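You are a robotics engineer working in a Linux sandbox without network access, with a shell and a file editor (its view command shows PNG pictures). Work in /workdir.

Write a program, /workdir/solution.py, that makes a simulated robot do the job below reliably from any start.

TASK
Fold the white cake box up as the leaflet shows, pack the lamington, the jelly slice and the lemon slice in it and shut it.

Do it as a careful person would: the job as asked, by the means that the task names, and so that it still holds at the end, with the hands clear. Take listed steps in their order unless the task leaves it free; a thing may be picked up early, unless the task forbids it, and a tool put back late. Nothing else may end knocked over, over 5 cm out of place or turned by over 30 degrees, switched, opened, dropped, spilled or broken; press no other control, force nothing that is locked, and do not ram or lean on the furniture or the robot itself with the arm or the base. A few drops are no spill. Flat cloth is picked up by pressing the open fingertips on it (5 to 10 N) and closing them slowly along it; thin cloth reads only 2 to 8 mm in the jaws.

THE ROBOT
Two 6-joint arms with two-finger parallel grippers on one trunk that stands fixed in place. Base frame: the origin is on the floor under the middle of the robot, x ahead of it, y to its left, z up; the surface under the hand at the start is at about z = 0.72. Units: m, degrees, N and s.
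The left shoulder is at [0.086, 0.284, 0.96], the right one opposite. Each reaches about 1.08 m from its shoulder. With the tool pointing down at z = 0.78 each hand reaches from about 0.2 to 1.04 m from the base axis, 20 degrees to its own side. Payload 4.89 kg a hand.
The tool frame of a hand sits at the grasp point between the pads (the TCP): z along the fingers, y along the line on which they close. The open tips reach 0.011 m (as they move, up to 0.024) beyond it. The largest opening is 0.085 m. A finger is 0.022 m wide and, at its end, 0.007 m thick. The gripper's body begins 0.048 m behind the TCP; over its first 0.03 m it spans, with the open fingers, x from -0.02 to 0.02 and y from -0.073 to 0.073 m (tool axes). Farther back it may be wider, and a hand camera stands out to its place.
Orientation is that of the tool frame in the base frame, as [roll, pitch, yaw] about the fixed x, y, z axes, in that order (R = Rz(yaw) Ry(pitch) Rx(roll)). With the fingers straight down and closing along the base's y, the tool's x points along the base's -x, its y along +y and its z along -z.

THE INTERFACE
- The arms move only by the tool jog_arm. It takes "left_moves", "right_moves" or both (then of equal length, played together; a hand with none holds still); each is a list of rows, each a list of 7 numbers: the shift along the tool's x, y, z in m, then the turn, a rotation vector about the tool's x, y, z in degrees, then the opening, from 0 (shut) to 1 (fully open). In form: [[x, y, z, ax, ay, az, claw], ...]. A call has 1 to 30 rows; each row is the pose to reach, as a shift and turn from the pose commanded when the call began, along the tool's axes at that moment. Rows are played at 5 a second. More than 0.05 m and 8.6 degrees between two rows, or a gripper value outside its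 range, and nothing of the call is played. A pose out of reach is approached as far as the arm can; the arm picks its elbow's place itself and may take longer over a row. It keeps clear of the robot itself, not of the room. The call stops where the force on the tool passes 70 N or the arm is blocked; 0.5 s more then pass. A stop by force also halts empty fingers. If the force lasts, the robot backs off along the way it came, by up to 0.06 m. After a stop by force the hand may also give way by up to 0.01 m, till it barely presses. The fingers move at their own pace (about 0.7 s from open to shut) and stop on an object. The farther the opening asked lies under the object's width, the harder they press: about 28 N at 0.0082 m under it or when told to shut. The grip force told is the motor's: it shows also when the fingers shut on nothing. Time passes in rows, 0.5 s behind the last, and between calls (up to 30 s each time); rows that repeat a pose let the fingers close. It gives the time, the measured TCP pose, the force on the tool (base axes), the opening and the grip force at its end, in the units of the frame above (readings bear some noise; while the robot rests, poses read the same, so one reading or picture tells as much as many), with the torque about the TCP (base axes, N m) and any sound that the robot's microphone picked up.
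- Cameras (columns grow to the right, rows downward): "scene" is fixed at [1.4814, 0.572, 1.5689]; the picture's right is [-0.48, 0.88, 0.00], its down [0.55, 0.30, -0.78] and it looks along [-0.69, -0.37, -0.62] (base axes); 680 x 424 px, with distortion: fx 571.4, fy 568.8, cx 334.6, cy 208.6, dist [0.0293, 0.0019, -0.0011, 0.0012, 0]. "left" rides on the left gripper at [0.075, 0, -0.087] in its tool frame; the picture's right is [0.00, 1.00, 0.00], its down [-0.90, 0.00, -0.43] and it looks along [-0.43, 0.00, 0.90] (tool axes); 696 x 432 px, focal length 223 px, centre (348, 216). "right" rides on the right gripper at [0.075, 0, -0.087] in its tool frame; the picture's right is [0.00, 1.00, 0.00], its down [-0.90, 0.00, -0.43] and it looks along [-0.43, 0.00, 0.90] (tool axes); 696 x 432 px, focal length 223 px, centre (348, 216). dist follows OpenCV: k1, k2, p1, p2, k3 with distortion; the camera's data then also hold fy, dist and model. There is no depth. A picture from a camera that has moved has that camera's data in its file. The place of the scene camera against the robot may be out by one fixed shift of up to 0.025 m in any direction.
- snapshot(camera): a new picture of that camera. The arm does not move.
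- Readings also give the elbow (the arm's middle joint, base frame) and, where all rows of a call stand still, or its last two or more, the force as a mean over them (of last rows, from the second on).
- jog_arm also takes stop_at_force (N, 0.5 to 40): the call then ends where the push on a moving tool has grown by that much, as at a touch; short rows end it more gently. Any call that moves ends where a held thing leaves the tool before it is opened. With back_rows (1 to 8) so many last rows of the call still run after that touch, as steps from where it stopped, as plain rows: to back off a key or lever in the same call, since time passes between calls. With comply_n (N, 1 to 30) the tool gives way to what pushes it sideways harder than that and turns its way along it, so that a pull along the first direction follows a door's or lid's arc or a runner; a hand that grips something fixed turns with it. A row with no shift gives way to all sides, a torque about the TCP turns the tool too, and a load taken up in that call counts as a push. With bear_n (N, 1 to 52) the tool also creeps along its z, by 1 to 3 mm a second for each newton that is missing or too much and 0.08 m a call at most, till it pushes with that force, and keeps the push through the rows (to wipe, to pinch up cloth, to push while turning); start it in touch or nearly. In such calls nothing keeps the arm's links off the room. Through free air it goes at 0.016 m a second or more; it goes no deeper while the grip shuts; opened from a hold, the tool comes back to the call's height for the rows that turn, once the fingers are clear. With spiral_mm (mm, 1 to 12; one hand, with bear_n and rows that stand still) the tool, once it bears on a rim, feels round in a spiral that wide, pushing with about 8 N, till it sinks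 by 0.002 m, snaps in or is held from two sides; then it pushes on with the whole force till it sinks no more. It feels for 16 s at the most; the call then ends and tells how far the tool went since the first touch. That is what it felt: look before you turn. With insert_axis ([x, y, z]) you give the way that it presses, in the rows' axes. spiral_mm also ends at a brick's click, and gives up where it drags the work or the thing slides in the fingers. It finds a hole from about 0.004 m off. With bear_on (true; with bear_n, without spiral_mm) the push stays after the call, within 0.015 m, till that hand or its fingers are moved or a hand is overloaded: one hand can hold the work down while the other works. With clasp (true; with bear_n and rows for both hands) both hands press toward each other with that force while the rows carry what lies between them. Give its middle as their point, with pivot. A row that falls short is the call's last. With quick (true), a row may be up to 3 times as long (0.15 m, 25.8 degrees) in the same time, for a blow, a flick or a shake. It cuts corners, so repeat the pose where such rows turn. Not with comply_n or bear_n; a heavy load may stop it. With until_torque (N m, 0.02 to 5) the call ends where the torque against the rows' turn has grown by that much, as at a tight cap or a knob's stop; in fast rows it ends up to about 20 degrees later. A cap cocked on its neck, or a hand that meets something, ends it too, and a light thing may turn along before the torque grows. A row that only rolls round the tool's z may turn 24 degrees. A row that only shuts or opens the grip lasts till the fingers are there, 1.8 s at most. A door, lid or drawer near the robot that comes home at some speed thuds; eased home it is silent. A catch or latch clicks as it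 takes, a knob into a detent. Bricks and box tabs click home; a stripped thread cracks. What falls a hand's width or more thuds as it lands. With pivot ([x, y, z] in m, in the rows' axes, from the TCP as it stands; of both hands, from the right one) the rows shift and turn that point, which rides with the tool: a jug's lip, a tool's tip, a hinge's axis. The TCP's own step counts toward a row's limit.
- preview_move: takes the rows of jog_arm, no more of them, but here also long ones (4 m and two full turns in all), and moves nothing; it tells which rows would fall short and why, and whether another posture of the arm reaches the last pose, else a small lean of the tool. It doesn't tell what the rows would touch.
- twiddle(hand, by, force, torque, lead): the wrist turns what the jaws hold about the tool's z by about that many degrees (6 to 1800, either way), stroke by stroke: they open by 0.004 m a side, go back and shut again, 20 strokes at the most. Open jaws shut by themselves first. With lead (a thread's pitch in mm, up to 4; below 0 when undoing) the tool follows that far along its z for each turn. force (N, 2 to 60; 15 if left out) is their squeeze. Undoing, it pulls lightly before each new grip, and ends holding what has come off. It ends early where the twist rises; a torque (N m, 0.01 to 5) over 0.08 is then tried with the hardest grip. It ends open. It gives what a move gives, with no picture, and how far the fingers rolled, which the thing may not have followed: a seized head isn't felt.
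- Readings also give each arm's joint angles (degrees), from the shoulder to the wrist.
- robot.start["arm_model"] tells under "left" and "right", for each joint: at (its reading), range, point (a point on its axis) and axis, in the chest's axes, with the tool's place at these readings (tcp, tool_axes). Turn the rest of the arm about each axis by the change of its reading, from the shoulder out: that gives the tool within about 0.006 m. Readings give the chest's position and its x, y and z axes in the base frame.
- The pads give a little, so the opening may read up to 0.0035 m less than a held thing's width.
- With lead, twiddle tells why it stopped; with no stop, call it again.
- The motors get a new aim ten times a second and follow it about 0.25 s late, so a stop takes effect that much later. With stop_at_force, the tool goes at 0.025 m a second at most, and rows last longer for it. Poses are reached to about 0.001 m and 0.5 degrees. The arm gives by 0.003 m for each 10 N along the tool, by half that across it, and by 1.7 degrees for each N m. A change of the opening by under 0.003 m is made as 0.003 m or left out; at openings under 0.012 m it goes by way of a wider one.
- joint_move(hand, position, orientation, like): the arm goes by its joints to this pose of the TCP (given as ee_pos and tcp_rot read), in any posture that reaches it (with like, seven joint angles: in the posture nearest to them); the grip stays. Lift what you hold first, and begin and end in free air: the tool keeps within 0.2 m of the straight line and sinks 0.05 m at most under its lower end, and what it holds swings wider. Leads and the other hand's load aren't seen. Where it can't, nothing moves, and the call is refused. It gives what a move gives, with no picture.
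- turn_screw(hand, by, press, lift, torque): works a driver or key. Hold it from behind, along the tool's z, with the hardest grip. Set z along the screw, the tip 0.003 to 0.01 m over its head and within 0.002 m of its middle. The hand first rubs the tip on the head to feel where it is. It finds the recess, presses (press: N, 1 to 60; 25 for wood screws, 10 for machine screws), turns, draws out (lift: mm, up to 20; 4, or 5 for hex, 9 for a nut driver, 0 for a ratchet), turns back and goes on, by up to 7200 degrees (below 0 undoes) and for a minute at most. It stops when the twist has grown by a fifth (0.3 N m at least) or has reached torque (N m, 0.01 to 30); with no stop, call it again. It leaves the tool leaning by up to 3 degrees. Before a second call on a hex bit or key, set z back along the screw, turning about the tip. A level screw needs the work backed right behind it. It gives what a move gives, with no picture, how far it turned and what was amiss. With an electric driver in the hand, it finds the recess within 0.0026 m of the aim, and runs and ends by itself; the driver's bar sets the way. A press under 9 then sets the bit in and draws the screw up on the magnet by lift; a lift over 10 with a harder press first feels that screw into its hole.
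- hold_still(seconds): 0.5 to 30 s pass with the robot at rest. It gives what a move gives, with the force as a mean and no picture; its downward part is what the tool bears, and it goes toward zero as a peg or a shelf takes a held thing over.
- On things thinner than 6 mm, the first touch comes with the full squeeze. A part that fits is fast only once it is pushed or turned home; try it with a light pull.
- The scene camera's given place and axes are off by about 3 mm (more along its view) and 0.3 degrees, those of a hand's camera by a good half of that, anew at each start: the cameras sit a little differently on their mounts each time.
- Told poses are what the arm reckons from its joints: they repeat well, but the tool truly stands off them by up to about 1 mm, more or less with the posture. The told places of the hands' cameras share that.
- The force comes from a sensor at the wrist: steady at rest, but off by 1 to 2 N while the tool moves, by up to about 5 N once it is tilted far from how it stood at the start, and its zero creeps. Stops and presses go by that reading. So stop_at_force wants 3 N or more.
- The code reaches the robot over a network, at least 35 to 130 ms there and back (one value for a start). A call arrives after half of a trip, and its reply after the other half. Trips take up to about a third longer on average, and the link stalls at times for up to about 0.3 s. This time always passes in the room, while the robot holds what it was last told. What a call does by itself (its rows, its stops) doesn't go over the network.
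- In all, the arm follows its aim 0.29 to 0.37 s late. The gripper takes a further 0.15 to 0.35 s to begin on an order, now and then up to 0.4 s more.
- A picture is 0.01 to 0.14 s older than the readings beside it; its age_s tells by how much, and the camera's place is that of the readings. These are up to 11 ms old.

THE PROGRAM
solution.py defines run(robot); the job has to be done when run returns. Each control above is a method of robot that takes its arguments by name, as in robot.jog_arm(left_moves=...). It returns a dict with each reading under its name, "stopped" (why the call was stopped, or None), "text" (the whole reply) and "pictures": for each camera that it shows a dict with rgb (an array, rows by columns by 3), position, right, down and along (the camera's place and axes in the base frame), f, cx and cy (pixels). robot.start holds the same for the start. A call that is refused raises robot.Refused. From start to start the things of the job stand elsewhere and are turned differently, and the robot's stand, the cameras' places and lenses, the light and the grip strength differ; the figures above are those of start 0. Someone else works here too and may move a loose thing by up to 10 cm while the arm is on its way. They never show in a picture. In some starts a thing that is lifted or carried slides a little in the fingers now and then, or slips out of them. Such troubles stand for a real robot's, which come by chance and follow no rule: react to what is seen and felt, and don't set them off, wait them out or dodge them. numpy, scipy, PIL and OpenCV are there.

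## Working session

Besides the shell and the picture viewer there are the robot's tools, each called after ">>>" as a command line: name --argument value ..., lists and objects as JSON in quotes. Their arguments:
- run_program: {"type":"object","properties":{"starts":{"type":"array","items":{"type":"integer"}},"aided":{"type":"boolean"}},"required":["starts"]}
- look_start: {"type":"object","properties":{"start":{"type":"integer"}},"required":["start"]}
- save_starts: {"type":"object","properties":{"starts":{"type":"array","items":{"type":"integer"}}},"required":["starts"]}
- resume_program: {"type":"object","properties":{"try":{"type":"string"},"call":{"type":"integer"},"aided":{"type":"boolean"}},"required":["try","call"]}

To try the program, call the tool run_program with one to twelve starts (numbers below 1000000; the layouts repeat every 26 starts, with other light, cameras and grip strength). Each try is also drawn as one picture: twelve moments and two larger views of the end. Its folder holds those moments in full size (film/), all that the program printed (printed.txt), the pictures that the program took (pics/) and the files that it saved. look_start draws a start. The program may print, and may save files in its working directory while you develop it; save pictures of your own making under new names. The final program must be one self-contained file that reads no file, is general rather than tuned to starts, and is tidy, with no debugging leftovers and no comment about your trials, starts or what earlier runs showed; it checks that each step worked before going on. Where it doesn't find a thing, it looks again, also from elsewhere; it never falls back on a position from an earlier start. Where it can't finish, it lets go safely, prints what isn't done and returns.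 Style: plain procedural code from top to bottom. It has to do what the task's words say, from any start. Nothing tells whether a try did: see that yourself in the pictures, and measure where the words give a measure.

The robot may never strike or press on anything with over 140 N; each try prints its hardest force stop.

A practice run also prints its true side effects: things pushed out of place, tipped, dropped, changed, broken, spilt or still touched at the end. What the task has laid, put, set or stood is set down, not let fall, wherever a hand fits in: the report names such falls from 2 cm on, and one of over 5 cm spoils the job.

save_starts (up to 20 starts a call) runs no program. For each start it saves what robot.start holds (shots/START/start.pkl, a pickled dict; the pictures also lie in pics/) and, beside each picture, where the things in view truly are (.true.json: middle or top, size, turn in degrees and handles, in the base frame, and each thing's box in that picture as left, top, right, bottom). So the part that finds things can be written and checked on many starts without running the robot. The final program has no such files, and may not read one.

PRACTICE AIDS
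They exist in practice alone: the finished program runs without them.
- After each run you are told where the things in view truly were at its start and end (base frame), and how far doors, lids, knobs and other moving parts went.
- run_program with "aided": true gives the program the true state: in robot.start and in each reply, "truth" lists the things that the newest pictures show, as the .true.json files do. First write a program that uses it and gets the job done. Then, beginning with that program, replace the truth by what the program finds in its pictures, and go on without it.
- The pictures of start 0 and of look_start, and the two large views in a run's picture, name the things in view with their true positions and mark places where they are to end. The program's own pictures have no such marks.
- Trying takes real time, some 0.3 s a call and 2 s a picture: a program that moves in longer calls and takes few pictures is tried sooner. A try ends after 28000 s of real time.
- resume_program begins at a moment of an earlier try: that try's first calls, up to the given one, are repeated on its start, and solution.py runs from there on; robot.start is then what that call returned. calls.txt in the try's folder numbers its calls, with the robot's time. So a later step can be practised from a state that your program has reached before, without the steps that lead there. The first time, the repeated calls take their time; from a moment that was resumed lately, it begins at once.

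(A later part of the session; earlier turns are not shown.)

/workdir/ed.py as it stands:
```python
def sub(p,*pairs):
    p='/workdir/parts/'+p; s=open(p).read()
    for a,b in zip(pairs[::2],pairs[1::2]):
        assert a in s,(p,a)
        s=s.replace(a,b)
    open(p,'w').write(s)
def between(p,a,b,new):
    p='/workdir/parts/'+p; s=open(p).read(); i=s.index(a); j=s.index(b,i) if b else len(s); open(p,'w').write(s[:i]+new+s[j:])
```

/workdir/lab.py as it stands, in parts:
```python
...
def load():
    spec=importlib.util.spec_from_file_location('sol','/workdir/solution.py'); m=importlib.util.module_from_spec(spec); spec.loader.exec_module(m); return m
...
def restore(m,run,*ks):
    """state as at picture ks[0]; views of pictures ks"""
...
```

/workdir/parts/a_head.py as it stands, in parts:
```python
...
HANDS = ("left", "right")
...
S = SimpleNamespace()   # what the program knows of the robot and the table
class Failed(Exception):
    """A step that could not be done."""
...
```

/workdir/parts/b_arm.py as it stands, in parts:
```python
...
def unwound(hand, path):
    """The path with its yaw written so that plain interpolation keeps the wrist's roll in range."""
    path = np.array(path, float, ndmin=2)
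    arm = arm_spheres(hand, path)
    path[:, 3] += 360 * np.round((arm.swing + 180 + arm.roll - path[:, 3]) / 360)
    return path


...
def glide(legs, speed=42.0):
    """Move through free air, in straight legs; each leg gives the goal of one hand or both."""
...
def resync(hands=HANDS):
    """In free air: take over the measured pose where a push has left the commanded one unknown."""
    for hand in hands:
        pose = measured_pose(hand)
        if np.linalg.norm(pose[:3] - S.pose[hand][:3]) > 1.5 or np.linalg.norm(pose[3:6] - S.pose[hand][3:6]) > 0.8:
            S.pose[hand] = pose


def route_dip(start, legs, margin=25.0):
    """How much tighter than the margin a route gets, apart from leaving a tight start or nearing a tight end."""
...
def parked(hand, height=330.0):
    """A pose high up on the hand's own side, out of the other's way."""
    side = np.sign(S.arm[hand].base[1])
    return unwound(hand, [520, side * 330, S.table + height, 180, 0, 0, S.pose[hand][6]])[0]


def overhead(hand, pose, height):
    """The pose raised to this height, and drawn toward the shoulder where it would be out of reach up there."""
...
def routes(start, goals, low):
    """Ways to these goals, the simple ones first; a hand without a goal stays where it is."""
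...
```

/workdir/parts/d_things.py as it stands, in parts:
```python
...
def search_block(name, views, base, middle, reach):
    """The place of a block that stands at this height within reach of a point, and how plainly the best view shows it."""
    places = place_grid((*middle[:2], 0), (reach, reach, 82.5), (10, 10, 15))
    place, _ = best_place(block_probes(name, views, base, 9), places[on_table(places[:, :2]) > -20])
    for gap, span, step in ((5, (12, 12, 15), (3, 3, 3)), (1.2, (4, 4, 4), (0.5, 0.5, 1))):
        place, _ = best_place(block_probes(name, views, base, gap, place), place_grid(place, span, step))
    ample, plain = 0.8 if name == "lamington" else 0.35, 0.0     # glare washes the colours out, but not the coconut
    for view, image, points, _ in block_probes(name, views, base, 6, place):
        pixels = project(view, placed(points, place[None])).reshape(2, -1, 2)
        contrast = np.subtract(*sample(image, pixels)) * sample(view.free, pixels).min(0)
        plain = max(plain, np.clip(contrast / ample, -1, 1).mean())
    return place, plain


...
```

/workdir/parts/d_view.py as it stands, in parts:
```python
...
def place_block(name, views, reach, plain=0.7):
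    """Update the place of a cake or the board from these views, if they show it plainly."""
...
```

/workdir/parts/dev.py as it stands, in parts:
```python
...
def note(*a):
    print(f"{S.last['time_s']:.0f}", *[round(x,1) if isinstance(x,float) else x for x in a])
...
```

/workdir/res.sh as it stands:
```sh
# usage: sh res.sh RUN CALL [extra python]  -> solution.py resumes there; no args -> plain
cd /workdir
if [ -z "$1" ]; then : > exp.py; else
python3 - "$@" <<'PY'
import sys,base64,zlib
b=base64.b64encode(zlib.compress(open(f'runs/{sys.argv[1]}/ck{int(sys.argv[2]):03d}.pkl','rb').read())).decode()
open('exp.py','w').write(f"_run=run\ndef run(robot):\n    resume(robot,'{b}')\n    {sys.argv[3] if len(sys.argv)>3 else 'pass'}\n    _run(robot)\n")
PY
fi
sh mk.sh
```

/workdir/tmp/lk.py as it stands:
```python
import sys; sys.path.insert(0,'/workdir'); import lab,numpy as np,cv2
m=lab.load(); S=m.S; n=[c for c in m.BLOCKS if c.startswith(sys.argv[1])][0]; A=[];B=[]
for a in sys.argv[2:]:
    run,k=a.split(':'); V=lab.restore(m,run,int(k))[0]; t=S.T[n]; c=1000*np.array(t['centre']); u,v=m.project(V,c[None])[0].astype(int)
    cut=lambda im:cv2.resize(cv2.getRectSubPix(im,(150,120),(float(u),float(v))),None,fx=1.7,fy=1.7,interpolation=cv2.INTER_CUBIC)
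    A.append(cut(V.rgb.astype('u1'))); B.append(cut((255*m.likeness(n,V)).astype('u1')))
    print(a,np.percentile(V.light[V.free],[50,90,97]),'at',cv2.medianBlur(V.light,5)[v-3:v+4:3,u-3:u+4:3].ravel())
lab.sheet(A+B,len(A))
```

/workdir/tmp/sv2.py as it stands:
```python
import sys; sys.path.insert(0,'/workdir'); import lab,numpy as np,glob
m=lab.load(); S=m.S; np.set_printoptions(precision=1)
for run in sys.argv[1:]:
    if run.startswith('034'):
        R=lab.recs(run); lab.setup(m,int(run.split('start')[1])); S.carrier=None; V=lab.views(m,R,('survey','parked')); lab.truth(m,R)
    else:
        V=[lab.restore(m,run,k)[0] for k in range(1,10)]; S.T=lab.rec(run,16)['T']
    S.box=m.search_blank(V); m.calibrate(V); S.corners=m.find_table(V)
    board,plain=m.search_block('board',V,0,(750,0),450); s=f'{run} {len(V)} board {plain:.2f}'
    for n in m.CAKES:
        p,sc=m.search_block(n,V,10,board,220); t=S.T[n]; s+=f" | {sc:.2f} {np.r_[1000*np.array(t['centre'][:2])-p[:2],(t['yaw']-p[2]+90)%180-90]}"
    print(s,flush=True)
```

```bash
cd /workdir && python3 - <<'E'
from ed import *
between('b_arm.py','def routes(',None,'''def routes(start, goals, low):
    """Ways to these goals, the low and simple ones first; a hand without a goal stays where it is."""
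    for height in (*low, S.over, S.over + 100, max(S.over + 150, 380)):
        lifted = {hand: overhead(hand, start[hand], height) for hand in goals}
        above = {hand: overhead(hand, goals[hand], height) for hand in goals}
        yield [lifted, above, goals]
        for a, b in (HANDS, HANDS[::-1]) if len(goals) == 2 else ():
            yield [lifted, {a: above[a]}, {b: above[b]}, goals]


def stagings(goals):
    """Orders in which to reach these goals: at once, one hand after the other, or by way of the parking places."""
    yield [goals]
    for count in range(len(goals) + 1):
        for aside, order in itertools.product(itertools.permutations(goals, count), itertools.permutations(goals)):
            yield [{hand: parked(hand)} for hand in aside] + [{hand: goals[hand]} for hand in order]


def least_tight(options):
    """The first of these (dip, route) that has room enough, or else the least tight."""
    best = (np.inf, None)
    for option in options:
        best = min(best, option, key=lambda entry: entry[0])
        if best[0] < 5:
            break
    return best


def route_through(stages, low):
    start, worst, legs = dict(S.pose), 0, []
    for goals in stages:
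        dip, route = least_tight((route_dip(start, route), route) for route in routes(start, goals, low))
        start, worst, legs = {**start, **goals}, max(worst, dip), legs + route
    return worst, legs


def travel(goals, *low, speed=42.0):
    """Bring one hand or both to these poses, over the box and clear of each other and the leaflet."""
    resync(goals)
    goals = {hand: unwound(hand, goal)[0] for hand, goal in goals.items()}
    dip, route = least_tight(route_through(stages, low) for stages in stagings(goals))
    if dip > 5 or len(route) > 4:
        note("travel dip", dip, len(route))
    if dip > 20:
        raise Failed("no free way for the hands")
    glide(route, speed)
    resync(goals)
''')
E
sh res.sh; sed -i '/^aside=/,$d' tmp/rt.py; cat >> tmp/rt.py <<'E'
import time; t=time.time(); S.robot=None; m.resync=lambda g:None; m.glide=lambda r,s:print('route',len(r)); m.travel(goals); print(time.time()-t)
E
python3 tmp/rt.py 043_start33 205 "left wing" | tail -3; cat > tmp/ck.py <<'E'
import sys; sys.path.insert(0,'/workdir'); import lab,numpy as np,re
m=lab.load(); S=m.S
for run in sys.argv[1:]:
    for k,n,b in re.findall(r'see#(\d+) (lamington|jelly slice|lemon slice) .* base (\d+)',open(f'runs/{run}/printed.txt').read()):
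        V=lab.restore(m,run,int(k))
        if V[0].camera!='scene' and b=='10': print(run,end=' '); m.place_block(n,V,130)
E
OMP_NUM_THREADS=1 python3 tmp/ck.py 039_start22 041_start28 041_start30 043_start{27,29,31,39} | grep lamin | cut -c1-130; python3 tmp/lk.py lam 043_start27:73 043_start27:69 043_start29:63 >/dev/null
```

```text
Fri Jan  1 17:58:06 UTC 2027
537 travel dip 10.9 6
route 6
0.948763370513916
039_start22 658   see#66 lamington [ 980.  -175.5  -10.5] base 10 score 1.00 err [ 1.   1.5 -0.5] z [0.73, 0.756] tilt 0
041_start28 708   see#68 lamington [948.5 260.   -7.5] base 10 score 1.00 err [-0.5  1.  -0.5] z [0.73, 0.756] tilt 0
041_start30 727   see#75 lamington [988.5 142.5  27.5] base 10 score 1.00 err [-1.5 -0.5  0.5] z [0.73, 0.756] tilt 0
043_start27 712   see#65 lamington [1023.5   37.5  -24.5] base 10 score 0.67 err [15.5 -6.5 -0.5] z [0.73, 0.756] tilt 0
043_start27 736   see#69 lamington [1023.5   37.5  -24.5] base 10 score 0.67 err [15.5 -6.5 -0.5] z [0.73, 0.756] tilt 0
043_start27 761   see#73 lamington [1042.    28.5  -25.5] base 10 score 0.88 err [-3.   2.5  0.5] z [0.73, 0.756] tilt 0
043_start29 712   see#63 lamington [1030.   -94.5   10.5] base 10 score 0.77 err [10.   1.5  0.5] z [0.73, 0.756] tilt 0
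043_start31 634   see#61 lamington [928.   98.5  -3.5] base 10 score 1.00 err [-1.   0.5  0.5] z [0.73, 0.756] tilt 0
043_start39 724   see#66 lamington [941.   88.5  26.5] base 10 score 1.00 err [ 0.  -0.5 -0.5] z [0.73, 0.756] tilt 0
```

View /workdir/tmp/m.png

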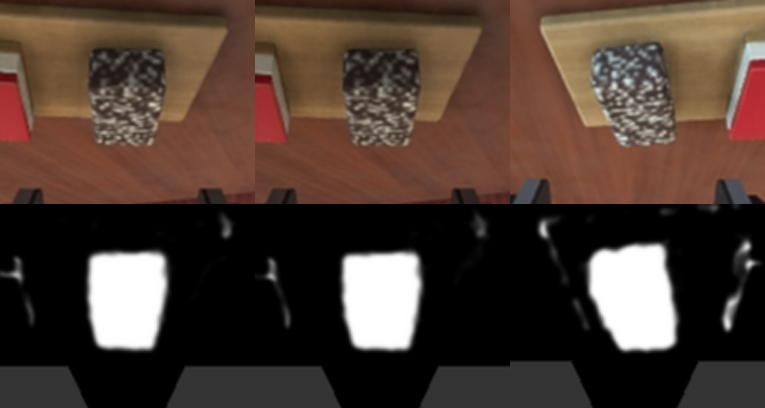

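```bash
cd /workdir && python3 - <<'E'
from ed import *
sub('d_things.py','((5, (12, 12, 15), (3, 3, 3)), (1.2, (4, 4, 4), (0.5, 0.5, 1)))','((5, (28, 28, 15), (4, 4, 3)), (2.5, (8, 8, 4), (2, 2, 2)), (1.2, (3, 3, 3), (0.5, 0.5, 1)))')
E
sh res.sh; OMP_NUM_THREADS=1 python3 tmp/ck.py 039_start22 041_start28 041_start30 043_start{27,29,31,39} | cut -c1-115 | awk '{$2="";print}' | sed 's/z \[.*//' ; (OMP_NUM_THREADS=1 timeout 500 python3 tmp/sv2.py 034_start{1,3,7,13} 043_start{27,29} > tmp/o1 2>&1 &  OMP_NUM_THREADS=1 timeout 500 python3 tmp/sv2.py 043_start{31,33,37,39} 041_start35 > tmp/o2 2>&1; wait); cat tmp/o1 tmp/o2
```

```text
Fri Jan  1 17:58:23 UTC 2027
039_start22  see#66 lamington [ 980. -175.5 -10.5] base 10 score 1.00 err [ 1. 1.5 -0.5] 
039_start22  see#69 jelly slice [ 961. -247. -17.5] base 10 score 1.00 err [ 1. 1. -0.5] 
039_start22  see#74 lemon slice [ 942.5 -319. -12.5] base 10 score 1.00 err [ 0.5 0. -0.5] 
041_start28  see#68 lamington [948.5 260. -7.5] base 10 score 1.00 err [-0.5 1. -0.5] 
041_start28  see#71 jelly slice [931.5 187.5 -14.5] base 10 score 1.00 err [ 1.5 -0.5 -0.5] 
041_start28  see#74 lemon slice [918. 113.5 -9.5] base 10 score 1.00 err [-1. 0.5 -0.5] 
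041_start28  see#77 lemon slice [772.5 144.5 -86.5] base 0 score 0.00 err [145.5 -30.5 76.5] 
041_start28  see#80 lemon slice [917.5 113.5 -9.5] base 10 score 1.00 err [ 0.5 0.5 -0.5] 
041_start28  see#83 lemon slice [854. 36. -38.5] base 0 score 0.00 err [64. 78. 28.5] 
041_start28  see#86 lemon slice [917. 113.5 -9.5] base 10 score 1.00 err [ 1. 0.5 -0.5] 
041_start30  see#75 lamington [988.5 142.5 27.5] base 10 score 1.00 err [-1.5 -0.5 0.5] 
041_start30  see#78 jelly slice [959. 211.5 20.5] base 10 score 1.00 err [-2. -0.5 0.5] 
041_start30  see#81 lemon slice [928. 280.5 26.5] base 10 score 1.00 err [-1. -1.5 -0.5] 
043_start27  see#65 lamington [1041.5 29.5 -24.5] base 10 score 0.90 err [-2.5 1.5 -0.5] 
043_start27  see#69 lamington [1042. 29. -24.5] base 10 score 0.89 err [-3. 2. -0.5] 
043_start27  see#73 lamington [1042. 28.5 -25.5] base 10 score 0.88 err [-3. 2.5 0.5] 
043_start27  see#77 jelly slice [1003.5 -34. -32.5] base 10 score 1.00 err [-1.5 -1. 0.5] 
043_start27  see#83 lemon slice [ 966. -100. -28.5] base 10 score 1.00 err [0. 0. 1.5] 
043_start29  see#63 lamington [1038.5 -93. 10.5] base 10 score 0.99 err [1.5 0. 0.5] 
043_start29  see#67 jelly slice [1025.5 -18.5 2.5] base 10 score 1.00 err [ 5.5 -0.5 1.5] 
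043_start29  see#71 lemon slice [1022.5 55.5 9.5] base 10 score 1.00 err [ 0.5 0.5 -0.5] 
043_start31  see#61 lamington [928. 98.5 -3.5] base 10 score 1.00 err [-1. 0.5 0.5] 
043_start31  see#65 jelly slice [915.5 24.5 -10.5] base 10 score 0.93 err [1.5 0.5 0.5] 
043_start31  see#69 lemon slice [907.5 -50.5 -5.5] base 10 score 1.00 err [0.5 0.5 0.5] 
043_start39  see#66 lamington [941. 88.5 26.5] base 10 score 1.00 err [ 0. -0.5 -0.5] 
043_start39  see#70 jelly slice [913.5 158.5 19.5] base 10 score 1.00 err [-0.5 -1.5 -0.5] 
043_start39  see#74 lemon slice [883. 228.5 24.5] base 10 score 1.00 err [ 2. -1.5 -0.5] 
034_start1 10 board 0.96 | 0.98 [ 0.5  0.  -0.5] | 1.00 [-0.5 -0.5  1.5] | 1.00 [ 0.  -1.   0.5]
034_start3 10 board 0.91 | 1.00 [ 1.5  2.  -0.5] | 1.00 [-0.5 -1.5 -0.5] | 1.00 [0.5 0.  0.5]
034_start7 10 board 0.96 | 0.96 [ 1.5  0.  -0.5] | 1.00 [ 3.  -0.5 -0.5] | 1.00 [ 3.  -1.   0.5]
034_start13 10 board 0.93 | 0.96 [ 0.5 -1.5 -1.5] | 1.00 [ 0.  -1.  -0.5] | 1.00 [ 3.  -0.5 -3.5]
043_start27 9 board 1.00 | 0.99 [-0.5 -1.   0.5] | 1.00 [-0.5 -1.5  1.5] | 1.00 [-0.5  0.5  0.5]
043_start29 9 board 0.82 | 1.00 [1.5 3.  0.5] | 1.00 [-0.5  0.   0.5] | 1.00 [-1.  -1.5 -2.5]
043_start31 9 board 1.00 | 0.97 [-1.   0.   0.5] | 1.00 [-1.   0.5  0.5] | 1.00 [ 1.   1.5 -1.5]
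043_start33 9 board 0.98 | 0.88 [-1.   2.  -2.5] | 1.00 [ 1.  -1.  -0.5] | 1.00 [ 0.  -2.  -0.5]
043_start37 9 board 1.00 | 0.99 [-0.5  1.5  1.5] | 1.00 [0.  2.5 0.5] | 1.00 [2.5 0.5 0.5]
043_start39 9 board 0.98 | 1.00 [-2.  -0.5 -0.5] | 1.00 [-0.5  0.  -0.5] | 1.00 [ 2.5 -1.  -0.5]
041_start35 9 board 0.99 | 0.99 [-1.   1.5  0.5] | 1.00 [-0.5  0.5  0.5] | 1.00 [ 2.  -0.5  0.5]
```

```bash
cd /workdir && ls && wc -l parts/* solution.py
```

```text
__pycache__
crop.py
ed.py
exp.py
fake.py
lab.py
lib0.py
mk.sh
mont.py
parts
pics
res.sh
runs
shots
solution.py
start0
tmp
world.py
   138 parts/a_head.py
   311 parts/b_arm.py
    85 parts/c_box.py
   288 parts/d_eyes.py
   131 parts/d_things.py
   217 parts/d_view.py
    49 parts/dev.py
     1 parts/dev_model.py
    38 parts/dev_truth.py
   331 parts/e_fold.py
   100 parts/f_lid.py
   179 parts/f_pack.py
   119 parts/f_room.py
    94 parts/f_zmain.py
  2081 solution.py
  4162 total
```

```bash
cd /workdir && cat parts/a_head.py parts/b_arm.py
```

```text
"""Fold the cake box as its leaflet shows, pack the three cakes and shut the lid.

Lengths are in mm and angles in degrees, except where the robot's own metres are converted.
The box frame has its origin on the table under the middle of the box's floor, X toward the
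front wall, Y to the left of that and Z up.  A pose of a hand is the 7-vector
[x, y, z, yaw, lean_x, lean_y, grip] in the base frame: the TCP, the bearing of the side that
carries the camera, the lean of the wrist away from the vertical, and the opening (0 to 1).
"""
import itertools
import re
from types import SimpleNamespace

import cv2
import numpy as np
from scipy import optimize
from scipy.spatial import cKDTree
from scipy.spatial.transform import Rotation

HANDS = ("left", "right")
CAMERAS = (*HANDS, "scene")
UP = np.array([0.0, 0.0, 1.0])

# The blank.
CARD = 3.0          # thickness
HALF_X = 86.5       # floor, middle to the creases of the front and back walls
HALF_Y = 81.5       # floor, middle to the creases of the sides
WALL = 53.0         # height of the walls
EAR_X = 83.0        # middle of a side to the crease of an ear
TOP = 6.8           # width of the front wall's top
INNER = 50.0        # inner wall without its tabs
LID = 163.0
LID_HALF = 77.0
WING = 44.0
FLAP = 43.0
NOSE_X = -HALF_X - WALL - LID   # crease of the flap in the flat blank

S = SimpleNamespace()   # what the program knows of the robot and the table


class Failed(Exception):
    """A step that could not be done."""


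# ---------------------------------------------------------------- geometry

def sind(angle):
    return np.sin(np.radians(angle))


def cosd(angle):
    return np.cos(np.radians(angle))


def heading(angle):
    """The level unit vector with this bearing."""
    return np.array([cosd(angle), sind(angle), 0.0])


def bearing(vector):
    return np.degrees(np.arctan2(vector[1], vector[0]))


def wrap(angle):
    return (angle + 180.0) % 360.0 - 180.0


def turn_about(axis, angle):
    return cv2.Rodrigues(np.asarray(axis, float) * np.radians(angle))[0]


def to_base(points, place=None):
    """Points of the box frame (or of the frame at place = x, y, yaw) in the base frame."""
    x, y, yaw = S.box if place is None else place
    return np.asarray(points, float) @ turn_about(UP, yaw).T + [x, y, S.table]


def to_box(points, place=None):
    x, y, yaw = S.box if place is None else place
    return (np.asarray(points, float) - [x, y, S.table]) @ turn_about(UP, yaw)


def other(hand):
    return HANDS[1 - HANDS.index(hand)]


def tool_axes(poses):
    """The rotation matrix of the tool for one pose or many."""
    poses = np.asarray(poses, float)
    axes = [turn_about((-lean_y, lean_x, 0), 1) @ turn_about(UP, yaw) * [1, -1, -1]
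            for yaw, lean_x, lean_y in poses.reshape(-1, 7)[:, 3:6]]
    return np.reshape(axes, (*poses.shape[:-1], 3, 3))


def tip_reach(grip):
    """How far the fingertips stand beyond the TCP at this opening."""
    return np.interp(grip, [0, 0.25, 0.5, 0.75, 1], [24, 23.6, 21.6, 17.6, 11])


def pose_at(point, yaw, lean=(0, 0, 0), grip=0.0, part=(0, 0), place=None):
    """The pose that puts the fingertips on a point (or many such); point, yaw and lean are in the box frame.

    part is the spot of the fingertips that is meant, along the tool's x and y from their middle.
    """
    turn = (S.box if place is None else place)[2]
    pose = np.zeros((*np.shape(yaw), 7))
    pose[..., 3], pose[..., 6] = np.add(yaw, turn), grip
    pose[..., 4:6] = (np.asarray(lean, float) @ turn_about(UP, turn).T)[..., :2]
    pose[..., :3] = to_base(point, place) - tool_axes(pose) @ [part[0], part[1], tip_reach(grip)]
    return pose


def raised(pose, height):
    """The same pose with the TCP this high over the table, unless it is higher already."""
    pose = np.array(pose, float)
    pose[..., 2] = np.maximum(pose[..., 2], S.table + height)
    return pose


def drawn_back(pose, distance, grip=None):
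    """The same pose, this far back along the fingers, and perhaps with another opening."""
    pose = np.array(pose, float)
    pose[:3] -= distance * tool_axes(pose)[:, 2]
    pose[6] = pose[6] if grip is None else grip
    return pose


def shifted(pose, old, new):
    """A pose (or many) taken along with a thing that goes from one place to another."""
    pose, turn = np.array(pose, float), new[2] - old[2]
    pose[..., :3] = to_base(to_box(pose[..., :3], old), new)
    pose[..., 3] += turn
    pose[..., 4:6] = pose[..., 4:6] @ turn_about(UP, turn)[:2, :2].T
    return pose


def apart(old, new):
    """About how far a thing's points move between two places."""
    return np.linalg.norm(np.subtract(new, old) * [1, 1, 2], axis=-1)


# ---------------------------------------------------------------- the arms' shape

# Spheres (x, y, z, radius) in the tool frame: the fingers shut and open, then the rigid rest.
FINGERS_SHUT = np.array([[0, 2, 12, 12], [0, 4, -6, 13], [0, 15, -25, 18], [0, 28, -45, 21], [0, 42, -65, 22]], float)
FINGERS_OPEN = np.array([[0, 46, 0, 12], [0, 48, -18, 13], [0, 55, -36, 18], [0, 54, -56, 21], [0, 50, -78, 22]], float)
HAND_BODY = np.array([[0, 0, -72, 28], [0, 12, -100, 37], [0, -12, -100, 37], [0, 0, -135, 42], [0, 0, -170, 42],
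                      [0, 0, -205, 42], [0, 0, -242, 48], [0, 0, -265, 42], [82, 0, -100, 27], [52, 0, -120, 18],
                      [-46, 0, -84, 27], [-46, 0, -116, 27], [-40, 0, -178, 14]], float)
STAND = (184.0, 830.0)      # a hand keeps ahead of this x or over this z, to be clear of the beam that carries the arms
FINGER_SPHERES = 2 * len(FINGERS_SHUT)
HAND_SPHERES = FINGER_SPHERES + len(HAND_BODY)


def read_arm_model(start):
    """The link lengths and the shoulder of each arm, from the robot's own model."""
    S.arm = {}
    for hand in HANDS:
        model = start["arm_model"][hand]
        point = 1000 * (np.array(model["point"]) @ np.array(start["chest axes"]) + start["chest position"])
        tcp = 1000 * (np.array(model["tcp"]) @ np.array(start["chest axes"]) + start["chest position"])
        across = np.array(model["axis"][1]) @ np.array(start["chest axes"])
        offsets = (point - point[0]) @ across
        flat = point - np.outer(offsets, across)
        wrist = np.array(model["axis"][5]) @ np.array(start["chest axes"])
        neck = abs((point[6] - point[5]) @ wrist)
        centre = point[5] + wrist * ((point[6] - point[5]) @ wrist)
        S.arm[hand] = SimpleNamespace(
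            base=point[0], offsets=offsets, neck=neck, tool=np.linalg.norm(tcp - centre),
            upper=np.linalg.norm(flat[3] - flat[1]), fore=np.linalg.norm(flat[4] - flat[3]))


def arm_spheres(hand, poses):
    """Spheres that cover the arm at each pose, the wrist's roll, and the reach that is left."""
    arm = S.arm[hand]
    poses = np.atleast_2d(poses)
    axes = tool_axes(poses)
    x, z = axes[:, :, 0], axes[:, :, 2]
    centre = poses[:, :3] - arm.tool * z
    span = centre - arm.base
    radius = np.maximum(np.hypot(span[:, 0], span[:, 1]), 1.2 * abs(arm.offsets[5]))
    swing = np.arctan2(span[:, 1], span[:, 0]) - np.arcsin(arm.offsets[5] / radius)
    ahead = np.stack([np.cos(swing), np.sin(swing), 0 * swing], 1)
    across = np.cross(UP, ahead)
    neck = np.cross(z, across)
    neck /= np.linalg.norm(neck, axis=1, keepdims=True)
    knuckle = centre - arm.neck * neck
    wrist = knuckle + (arm.offsets[4] - arm.offsets[5]) * across
    roll = np.degrees(np.arctan2(np.sum(np.cross(neck, x) * z, 1), -np.sum(neck * x, 1)))
    out, high = np.sum((wrist - arm.base) * ahead, 1), wrist[:, 2] - arm.base[2]
    stretch = np.hypot(out, high)
    rise = np.arctan2(high, out) + np.arccos(np.clip(
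        (arm.upper ** 2 + stretch ** 2 - arm.fore ** 2) / (2 * arm.upper * stretch), -1, 1))
    elbow = arm.base + arm.upper * (np.cos(rise)[:, None] * ahead + np.sin(rise)[:, None] * UP)
    grip = poses[:, 6, None, None]
    fingers = FINGERS_SHUT * (1 - grip) + FINGERS_OPEN * grip
    local = np.concatenate([fingers, fingers * [1, -1, 1, 1], np.broadcast_to(HAND_BODY, (len(poses), *HAND_BODY.shape))], 1)
    centres = [poses[:, None, :3] + np.einsum("nij,nkj->nki", axes, local[:, :, :3])]
    radii = list(local[0, :, 3])
    outward = np.sign(arm.offsets[4] - arm.offsets[5]) * across
    for a, b, count, size in ((centre, knuckle - 20 * neck, 4, 45), (knuckle, wrist + 20 * outward, 5, 45),
                              (wrist, elbow + arm.offsets[3] * across, 9, 46),
                              (elbow + arm.offsets[1] * across, arm.base + arm.offsets[1] * across, 7, 62)):
        share = np.linspace(0, 1, count)[None, :, None]
        centres.append(a[:, None] * (1 - share) + b[:, None] * share)
        radii += [size] * count
    spare = np.minimum(arm.upper + arm.fore - stretch, stretch - 180)
    return SimpleNamespace(centres=np.concatenate(centres, 1), radii=np.array(radii), roll=roll,
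                           spare=spare, swing=np.degrees(swing))


def unwound(hand, path):
    """The path with its yaw written so that plain interpolation keeps the wrist's roll in range."""
    path = np.array(path, float, ndmin=2)
    arm = arm_spheres(hand, path)
    path[:, 3] += 360 * np.round((arm.swing + 180 + arm.roll - path[:, 3]) / 360)
    return path


def room_clearance(arm, touched=()):
    """At each pose, the room of an arm from its limits and the things about; fingers that are down need table under them."""
    tips = arm.centres[:, [0, len(FINGERS_SHUT)]]
    room = [4 * (171 - np.abs(arm.roll)), arm.spare - 8,
            (arm.centres[:, FINGER_SPHERES:, 2] - arm.radii[FINGER_SPHERES:]).min(1) - S.table - 10,
            ((arm.centres[..., ::2] - STAND).max(2) - arm.radii)[:, :HAND_SPHERES].min(1),
            np.where(tips[..., 2] < S.table + 20, on_table(tips) - 10, 100).min(1)]
    return np.min(room + [clearance(arm, tree) for name, tree in S.obstacles.items() if name not in touched], 0)


def path_clearance(arm):
    """The same along a path, on which the wrist cannot roll through its stop."""
    return np.where(np.abs(np.diff(arm.roll, prepend=arm.roll[0])) > 180, -100.0, room_clearance(arm))


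def clearance(arm, tree, first=0):
    """At each pose, the room between an arm (from this sphere on) and the points of a search tree."""
    if tree is None:
        return np.full(len(arm.centres), 100.0)
    distance = tree.query(arm.centres[:, first:], distance_upper_bound=100)[0]
    return (np.minimum(distance, 100) - arm.radii[first:]).min(1)


def mutual_clearance(one, two):
    """At each pose, the room between two arms; one of them may stand still."""
    distance = np.linalg.norm(one.centres[:, :, None] - two.centres[:, None], axis=3)
    return (distance - one.radii[:, None] - two.radii).min((1, 2))


def filled(path, step=25.0, turn=12.0):
    """The path with poses put in, so that no two lie farther apart than this."""
    path = np.array(path, float, ndmin=2)
    rows = [path[0]]
    for a, b in zip(path, path[1:]):
        count = int(np.ceil(max(np.linalg.norm(b[:3] - a[:3]) / step, np.linalg.norm(b[3:6] - a[3:6]) / turn, 1)))
        rows += [a + (b - a) * k / count for k in range(1, count + 1)]
    return np.array(rows)


# ---------------------------------------------------------------- moving

def measured_pose(hand):
    axes = Rotation.from_euler("xyz", S.last[hand + "_tcp_rot"], degrees=True).as_matrix()
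    hinge = np.cross(UP, -axes[:, 2])
    tilt = np.degrees(np.arctan2(np.linalg.norm(hinge), -axes[2, 2]))
    hinge /= max(np.linalg.norm(hinge), 1e-9)
    yaw = bearing(turn_about(hinge, -tilt) @ axes[:, 0])
    pose = [*(1000 * np.array(S.last[hand + "_ee_pos"])), yaw, hinge[1] * tilt, -hinge[0] * tilt, S.pose[hand][6]]
    return unwound(hand, pose)[0]


def fingertip(hand, part=(0, 0)):
    """Where the fingertips are, in the box frame."""
    pose = measured_pose(hand)
    return to_box(pose[:3] + tool_axes(pose) @ [part[0], part[1], tip_reach(pose[6])])


def gap_of(hand):
    return 1000 * S.last[hand + "_width"]


def force(hand):
    """The force on the tool, in the axes of the box."""
    return np.array(S.last[hand + "_force"]) @ turn_about(UP, S.box[2])


def play(rows, **options):
    """Play rows of poses, given for one hand or both; tell why the robot stopped, if it did, and note in which row."""
    count = max(len(poses) for poses in rows.values())
    rows = {hand: np.array([*poses, *[poses[-1]] * (count - len(poses))]) for hand, poses in rows.items()}
    for chunk in np.array_split(np.arange(count), int(np.ceil(count / 30))):
        moves = {}
        for hand, poses in rows.items():
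            axes = tool_axes(S.pose[hand])
            shifts = (poses[chunk, :3] - S.pose[hand][:3]) @ axes / 1000
            turns = Rotation.from_matrix(axes.T @ tool_axes(poses[chunk])).as_rotvec(degrees=True)
            moves[hand + "_moves"] = np.column_stack([shifts, turns, np.clip(poses[chunk, 6], 0, 1)]).tolist()
        try:
            S.last = S.robot.jog_arm(**moves, **options)
        except S.robot.Refused as refusal:
            raise Failed(f"a move was refused: {refusal}")
        trace()
        stopped = S.last["stopped"]
        row = re.search(r"row (\d+)", stopped or "")
        S.row = chunk[:int(row[1])][-1] if row else chunk[-1]
        for hand, poses in rows.items():
            S.pose[hand] = poses[S.row].copy()
            if stopped or "bear_n" in options:
                S.pose[hand] = measured_pose(hand)
        short = [hand for hand in rows if f"{hand} hand out of reach" in S.last["text"]]
        for hand in short:
            if np.linalg.norm(measured_pose(hand)[:3] - S.pose[hand][:3]) > 2:
                S.pose[hand], stopped = measured_pose(hand), stopped or "out of reach"
        if stopped:
            return stopped
    return None


def glide_rows(start, goal, speed):
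    """Rows from start to goal (for any number of hands) that speed up and slow down gently."""
    need = max(max(np.linalg.norm(goal[hand][:3] - start[hand][:3]) / speed,
                   np.linalg.norm(goal[hand][3:6] - start[hand][3:6]) / 8.0) for hand in goal)
    ramp = np.array([0.2, 0.5, 0.8])
    for count in itertools.count(2):
        pace = np.minimum(np.r_[ramp, np.ones(count)][:count], np.r_[ramp, np.ones(count)][:count][::-1])
        if pace.sum() >= need:
            break
    share = (np.cumsum(pace) / pace.sum())[:, None]
    return {hand: start[hand] * (1 - share) + goal[hand] * share for hand in goal}


def glide(legs, speed=42.0):
    """Move through free air, in straight legs; each leg gives the goal of one hand or both."""
    hands = [hand for hand in HANDS if any(hand in leg for leg in legs)]
    now = {hand: S.pose[hand] for hand in hands}
    calls = [{hand: [] for hand in hands}]
    for leg in legs:
        goal = {hand: unwound(hand, leg[hand])[0] if hand in leg else now[hand] for hand in hands}
        if all(np.abs(goal[hand] - now[hand]).max() < 0.01 for hand in hands):
            continue
        rows = glide_rows(now, goal, speed)
        if len(calls[-1][hands[0]]) + len(rows[hands[0]]) > 30:
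            calls.append({hand: [] for hand in hands})
        for hand in hands:
            calls[-1][hand] += list(rows[hand])
        now = goal
    for rows in calls:
        stopped = hands and rows[hands[0]] and play(rows)
        if stopped:
            raise Failed("a hand was stopped on its way: " + stopped)


def stroke(hand, path, step=5.0, **options):
    """Follow a path of poses at an even, slow pace; card that turns between the fingers is no reason to stop."""
    rows = filled([S.pose[hand], *unwound(hand, path)], step, 7.0)[1:]
    for _ in range(8):
        stopped = play({hand: rows}, **options)
        if not stopped or "left the tool" not in stopped:
            break
        rows = filled([S.pose[hand], *rows[S.row:]], step, 7.0)[1:]
    if stopped and "stop_at_force" not in options:
        raise Failed("a hand was stopped at work: " + stopped)
    return stopped


def resync(hands=HANDS):
    """In free air: take over the measured pose where a push has left the commanded one unknown."""
    for hand in hands:
        pose = measured_pose(hand)
        if np.linalg.norm(pose[:3] - S.pose[hand][:3]) > 1.5 or np.linalg.norm(pose[3:6] - S.pose[hand][3:6]) > 0.8:
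            S.pose[hand] = pose


def route_dip(start, legs, margin=25.0):
    """How much tighter than the margin a route gets, apart from leaving a tight start or nearing a tight end."""
    now, poses = dict(start), {hand: [] for hand in HANDS}
    for leg in legs:
        goal = {**now, **leg}
        count = 1 + max(len(filled([now[hand], goal[hand]])) for hand in HANDS)
        for hand in HANDS:
            poses[hand] += list(np.linspace(now[hand], goal[hand], count))
        now = goal
    arms, card = [arm_spheres(hand, np.array(poses[hand])) for hand in HANDS], standing_card()
    room = np.minimum([mutual_clearance(*arms), *(path_clearance(arm) for arm in arms),
                       *(clearance(arm, card) + 10 for arm in arms)], margin)
    level = np.minimum(np.maximum.accumulate(room, 1), np.maximum.accumulate(room[:, ::-1], 1)[:, ::-1])
    return (level - room).max()


def parked(hand, height=330.0):
    """A pose high up on the hand's own side, out of the other's way."""
    side = np.sign(S.arm[hand].base[1])
    return unwound(hand, [520, side * 330, S.table + height, 180, 0, 0, S.pose[hand][6]])[0]


def overhead(hand, pose, height):
    """The pose raised to this height, and drawn toward the shoulder where it would be out of reach up there."""
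    pose = raised(pose, height)
    short = 30 - arm_spheres(hand, pose).spare[0]
    if short > 0 and pose[0] > 450:
        pose[:3] += 1.1 * short * heading(bearing(S.arm[hand].base - pose[:3]))
    return pose


def routes(start, goals, low):
    """Ways to these goals, the low and simple ones first; a hand without a goal stays where it is."""
    for height in (*low, S.over, S.over + 100, max(S.over + 150, 380)):
        lifted = {hand: overhead(hand, start[hand], height) for hand in goals}
        above = {hand: overhead(hand, goals[hand], height) for hand in goals}
        yield [lifted, above, goals]
        for a, b in (HANDS, HANDS[::-1]) if len(goals) == 2 else ():
            yield [lifted, {a: above[a]}, {b: above[b]}, goals]


def stagings(goals):
    """Orders in which to reach these goals: at once, one hand after the other, or by way of the parking places."""
    yield [goals]
    for count in range(len(goals) + 1):
        for aside, order in itertools.product(itertools.permutations(goals, count), itertools.permutations(goals)):
            yield [{hand: parked(hand)} for hand in aside] + [{hand: goals[hand]} for hand in order]


def least_tight(options):
    """The first of these (dip, route) that has room enough, or else the least tight."""
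    best = (np.inf, None)
    for option in options:
        best = min(best, option, key=lambda entry: entry[0])
        if best[0] < 5:
            break
    return best


def route_through(stages, low):
    start, worst, legs = dict(S.pose), 0, []
    for goals in stages:
        dip, route = least_tight((route_dip(start, route), route) for route in routes(start, goals, low))
        start, worst, legs = {**start, **goals}, max(worst, dip), legs + route
    return worst, legs


def travel(goals, *low, speed=42.0):
    """Bring one hand or both to these poses, over the box and clear of each other and the leaflet."""
    resync(goals)
    goals = {hand: unwound(hand, goal)[0] for hand, goal in goals.items()}
    dip, route = least_tight(route_through(stages, low) for stages in stagings(goals))
    if dip > 5 or len(route) > 4:
        note("travel dip", dip, len(route))
    if dip > 20:
        raise Failed("no free way for the hands")
    glide(route, speed)
    resync(goals)
```

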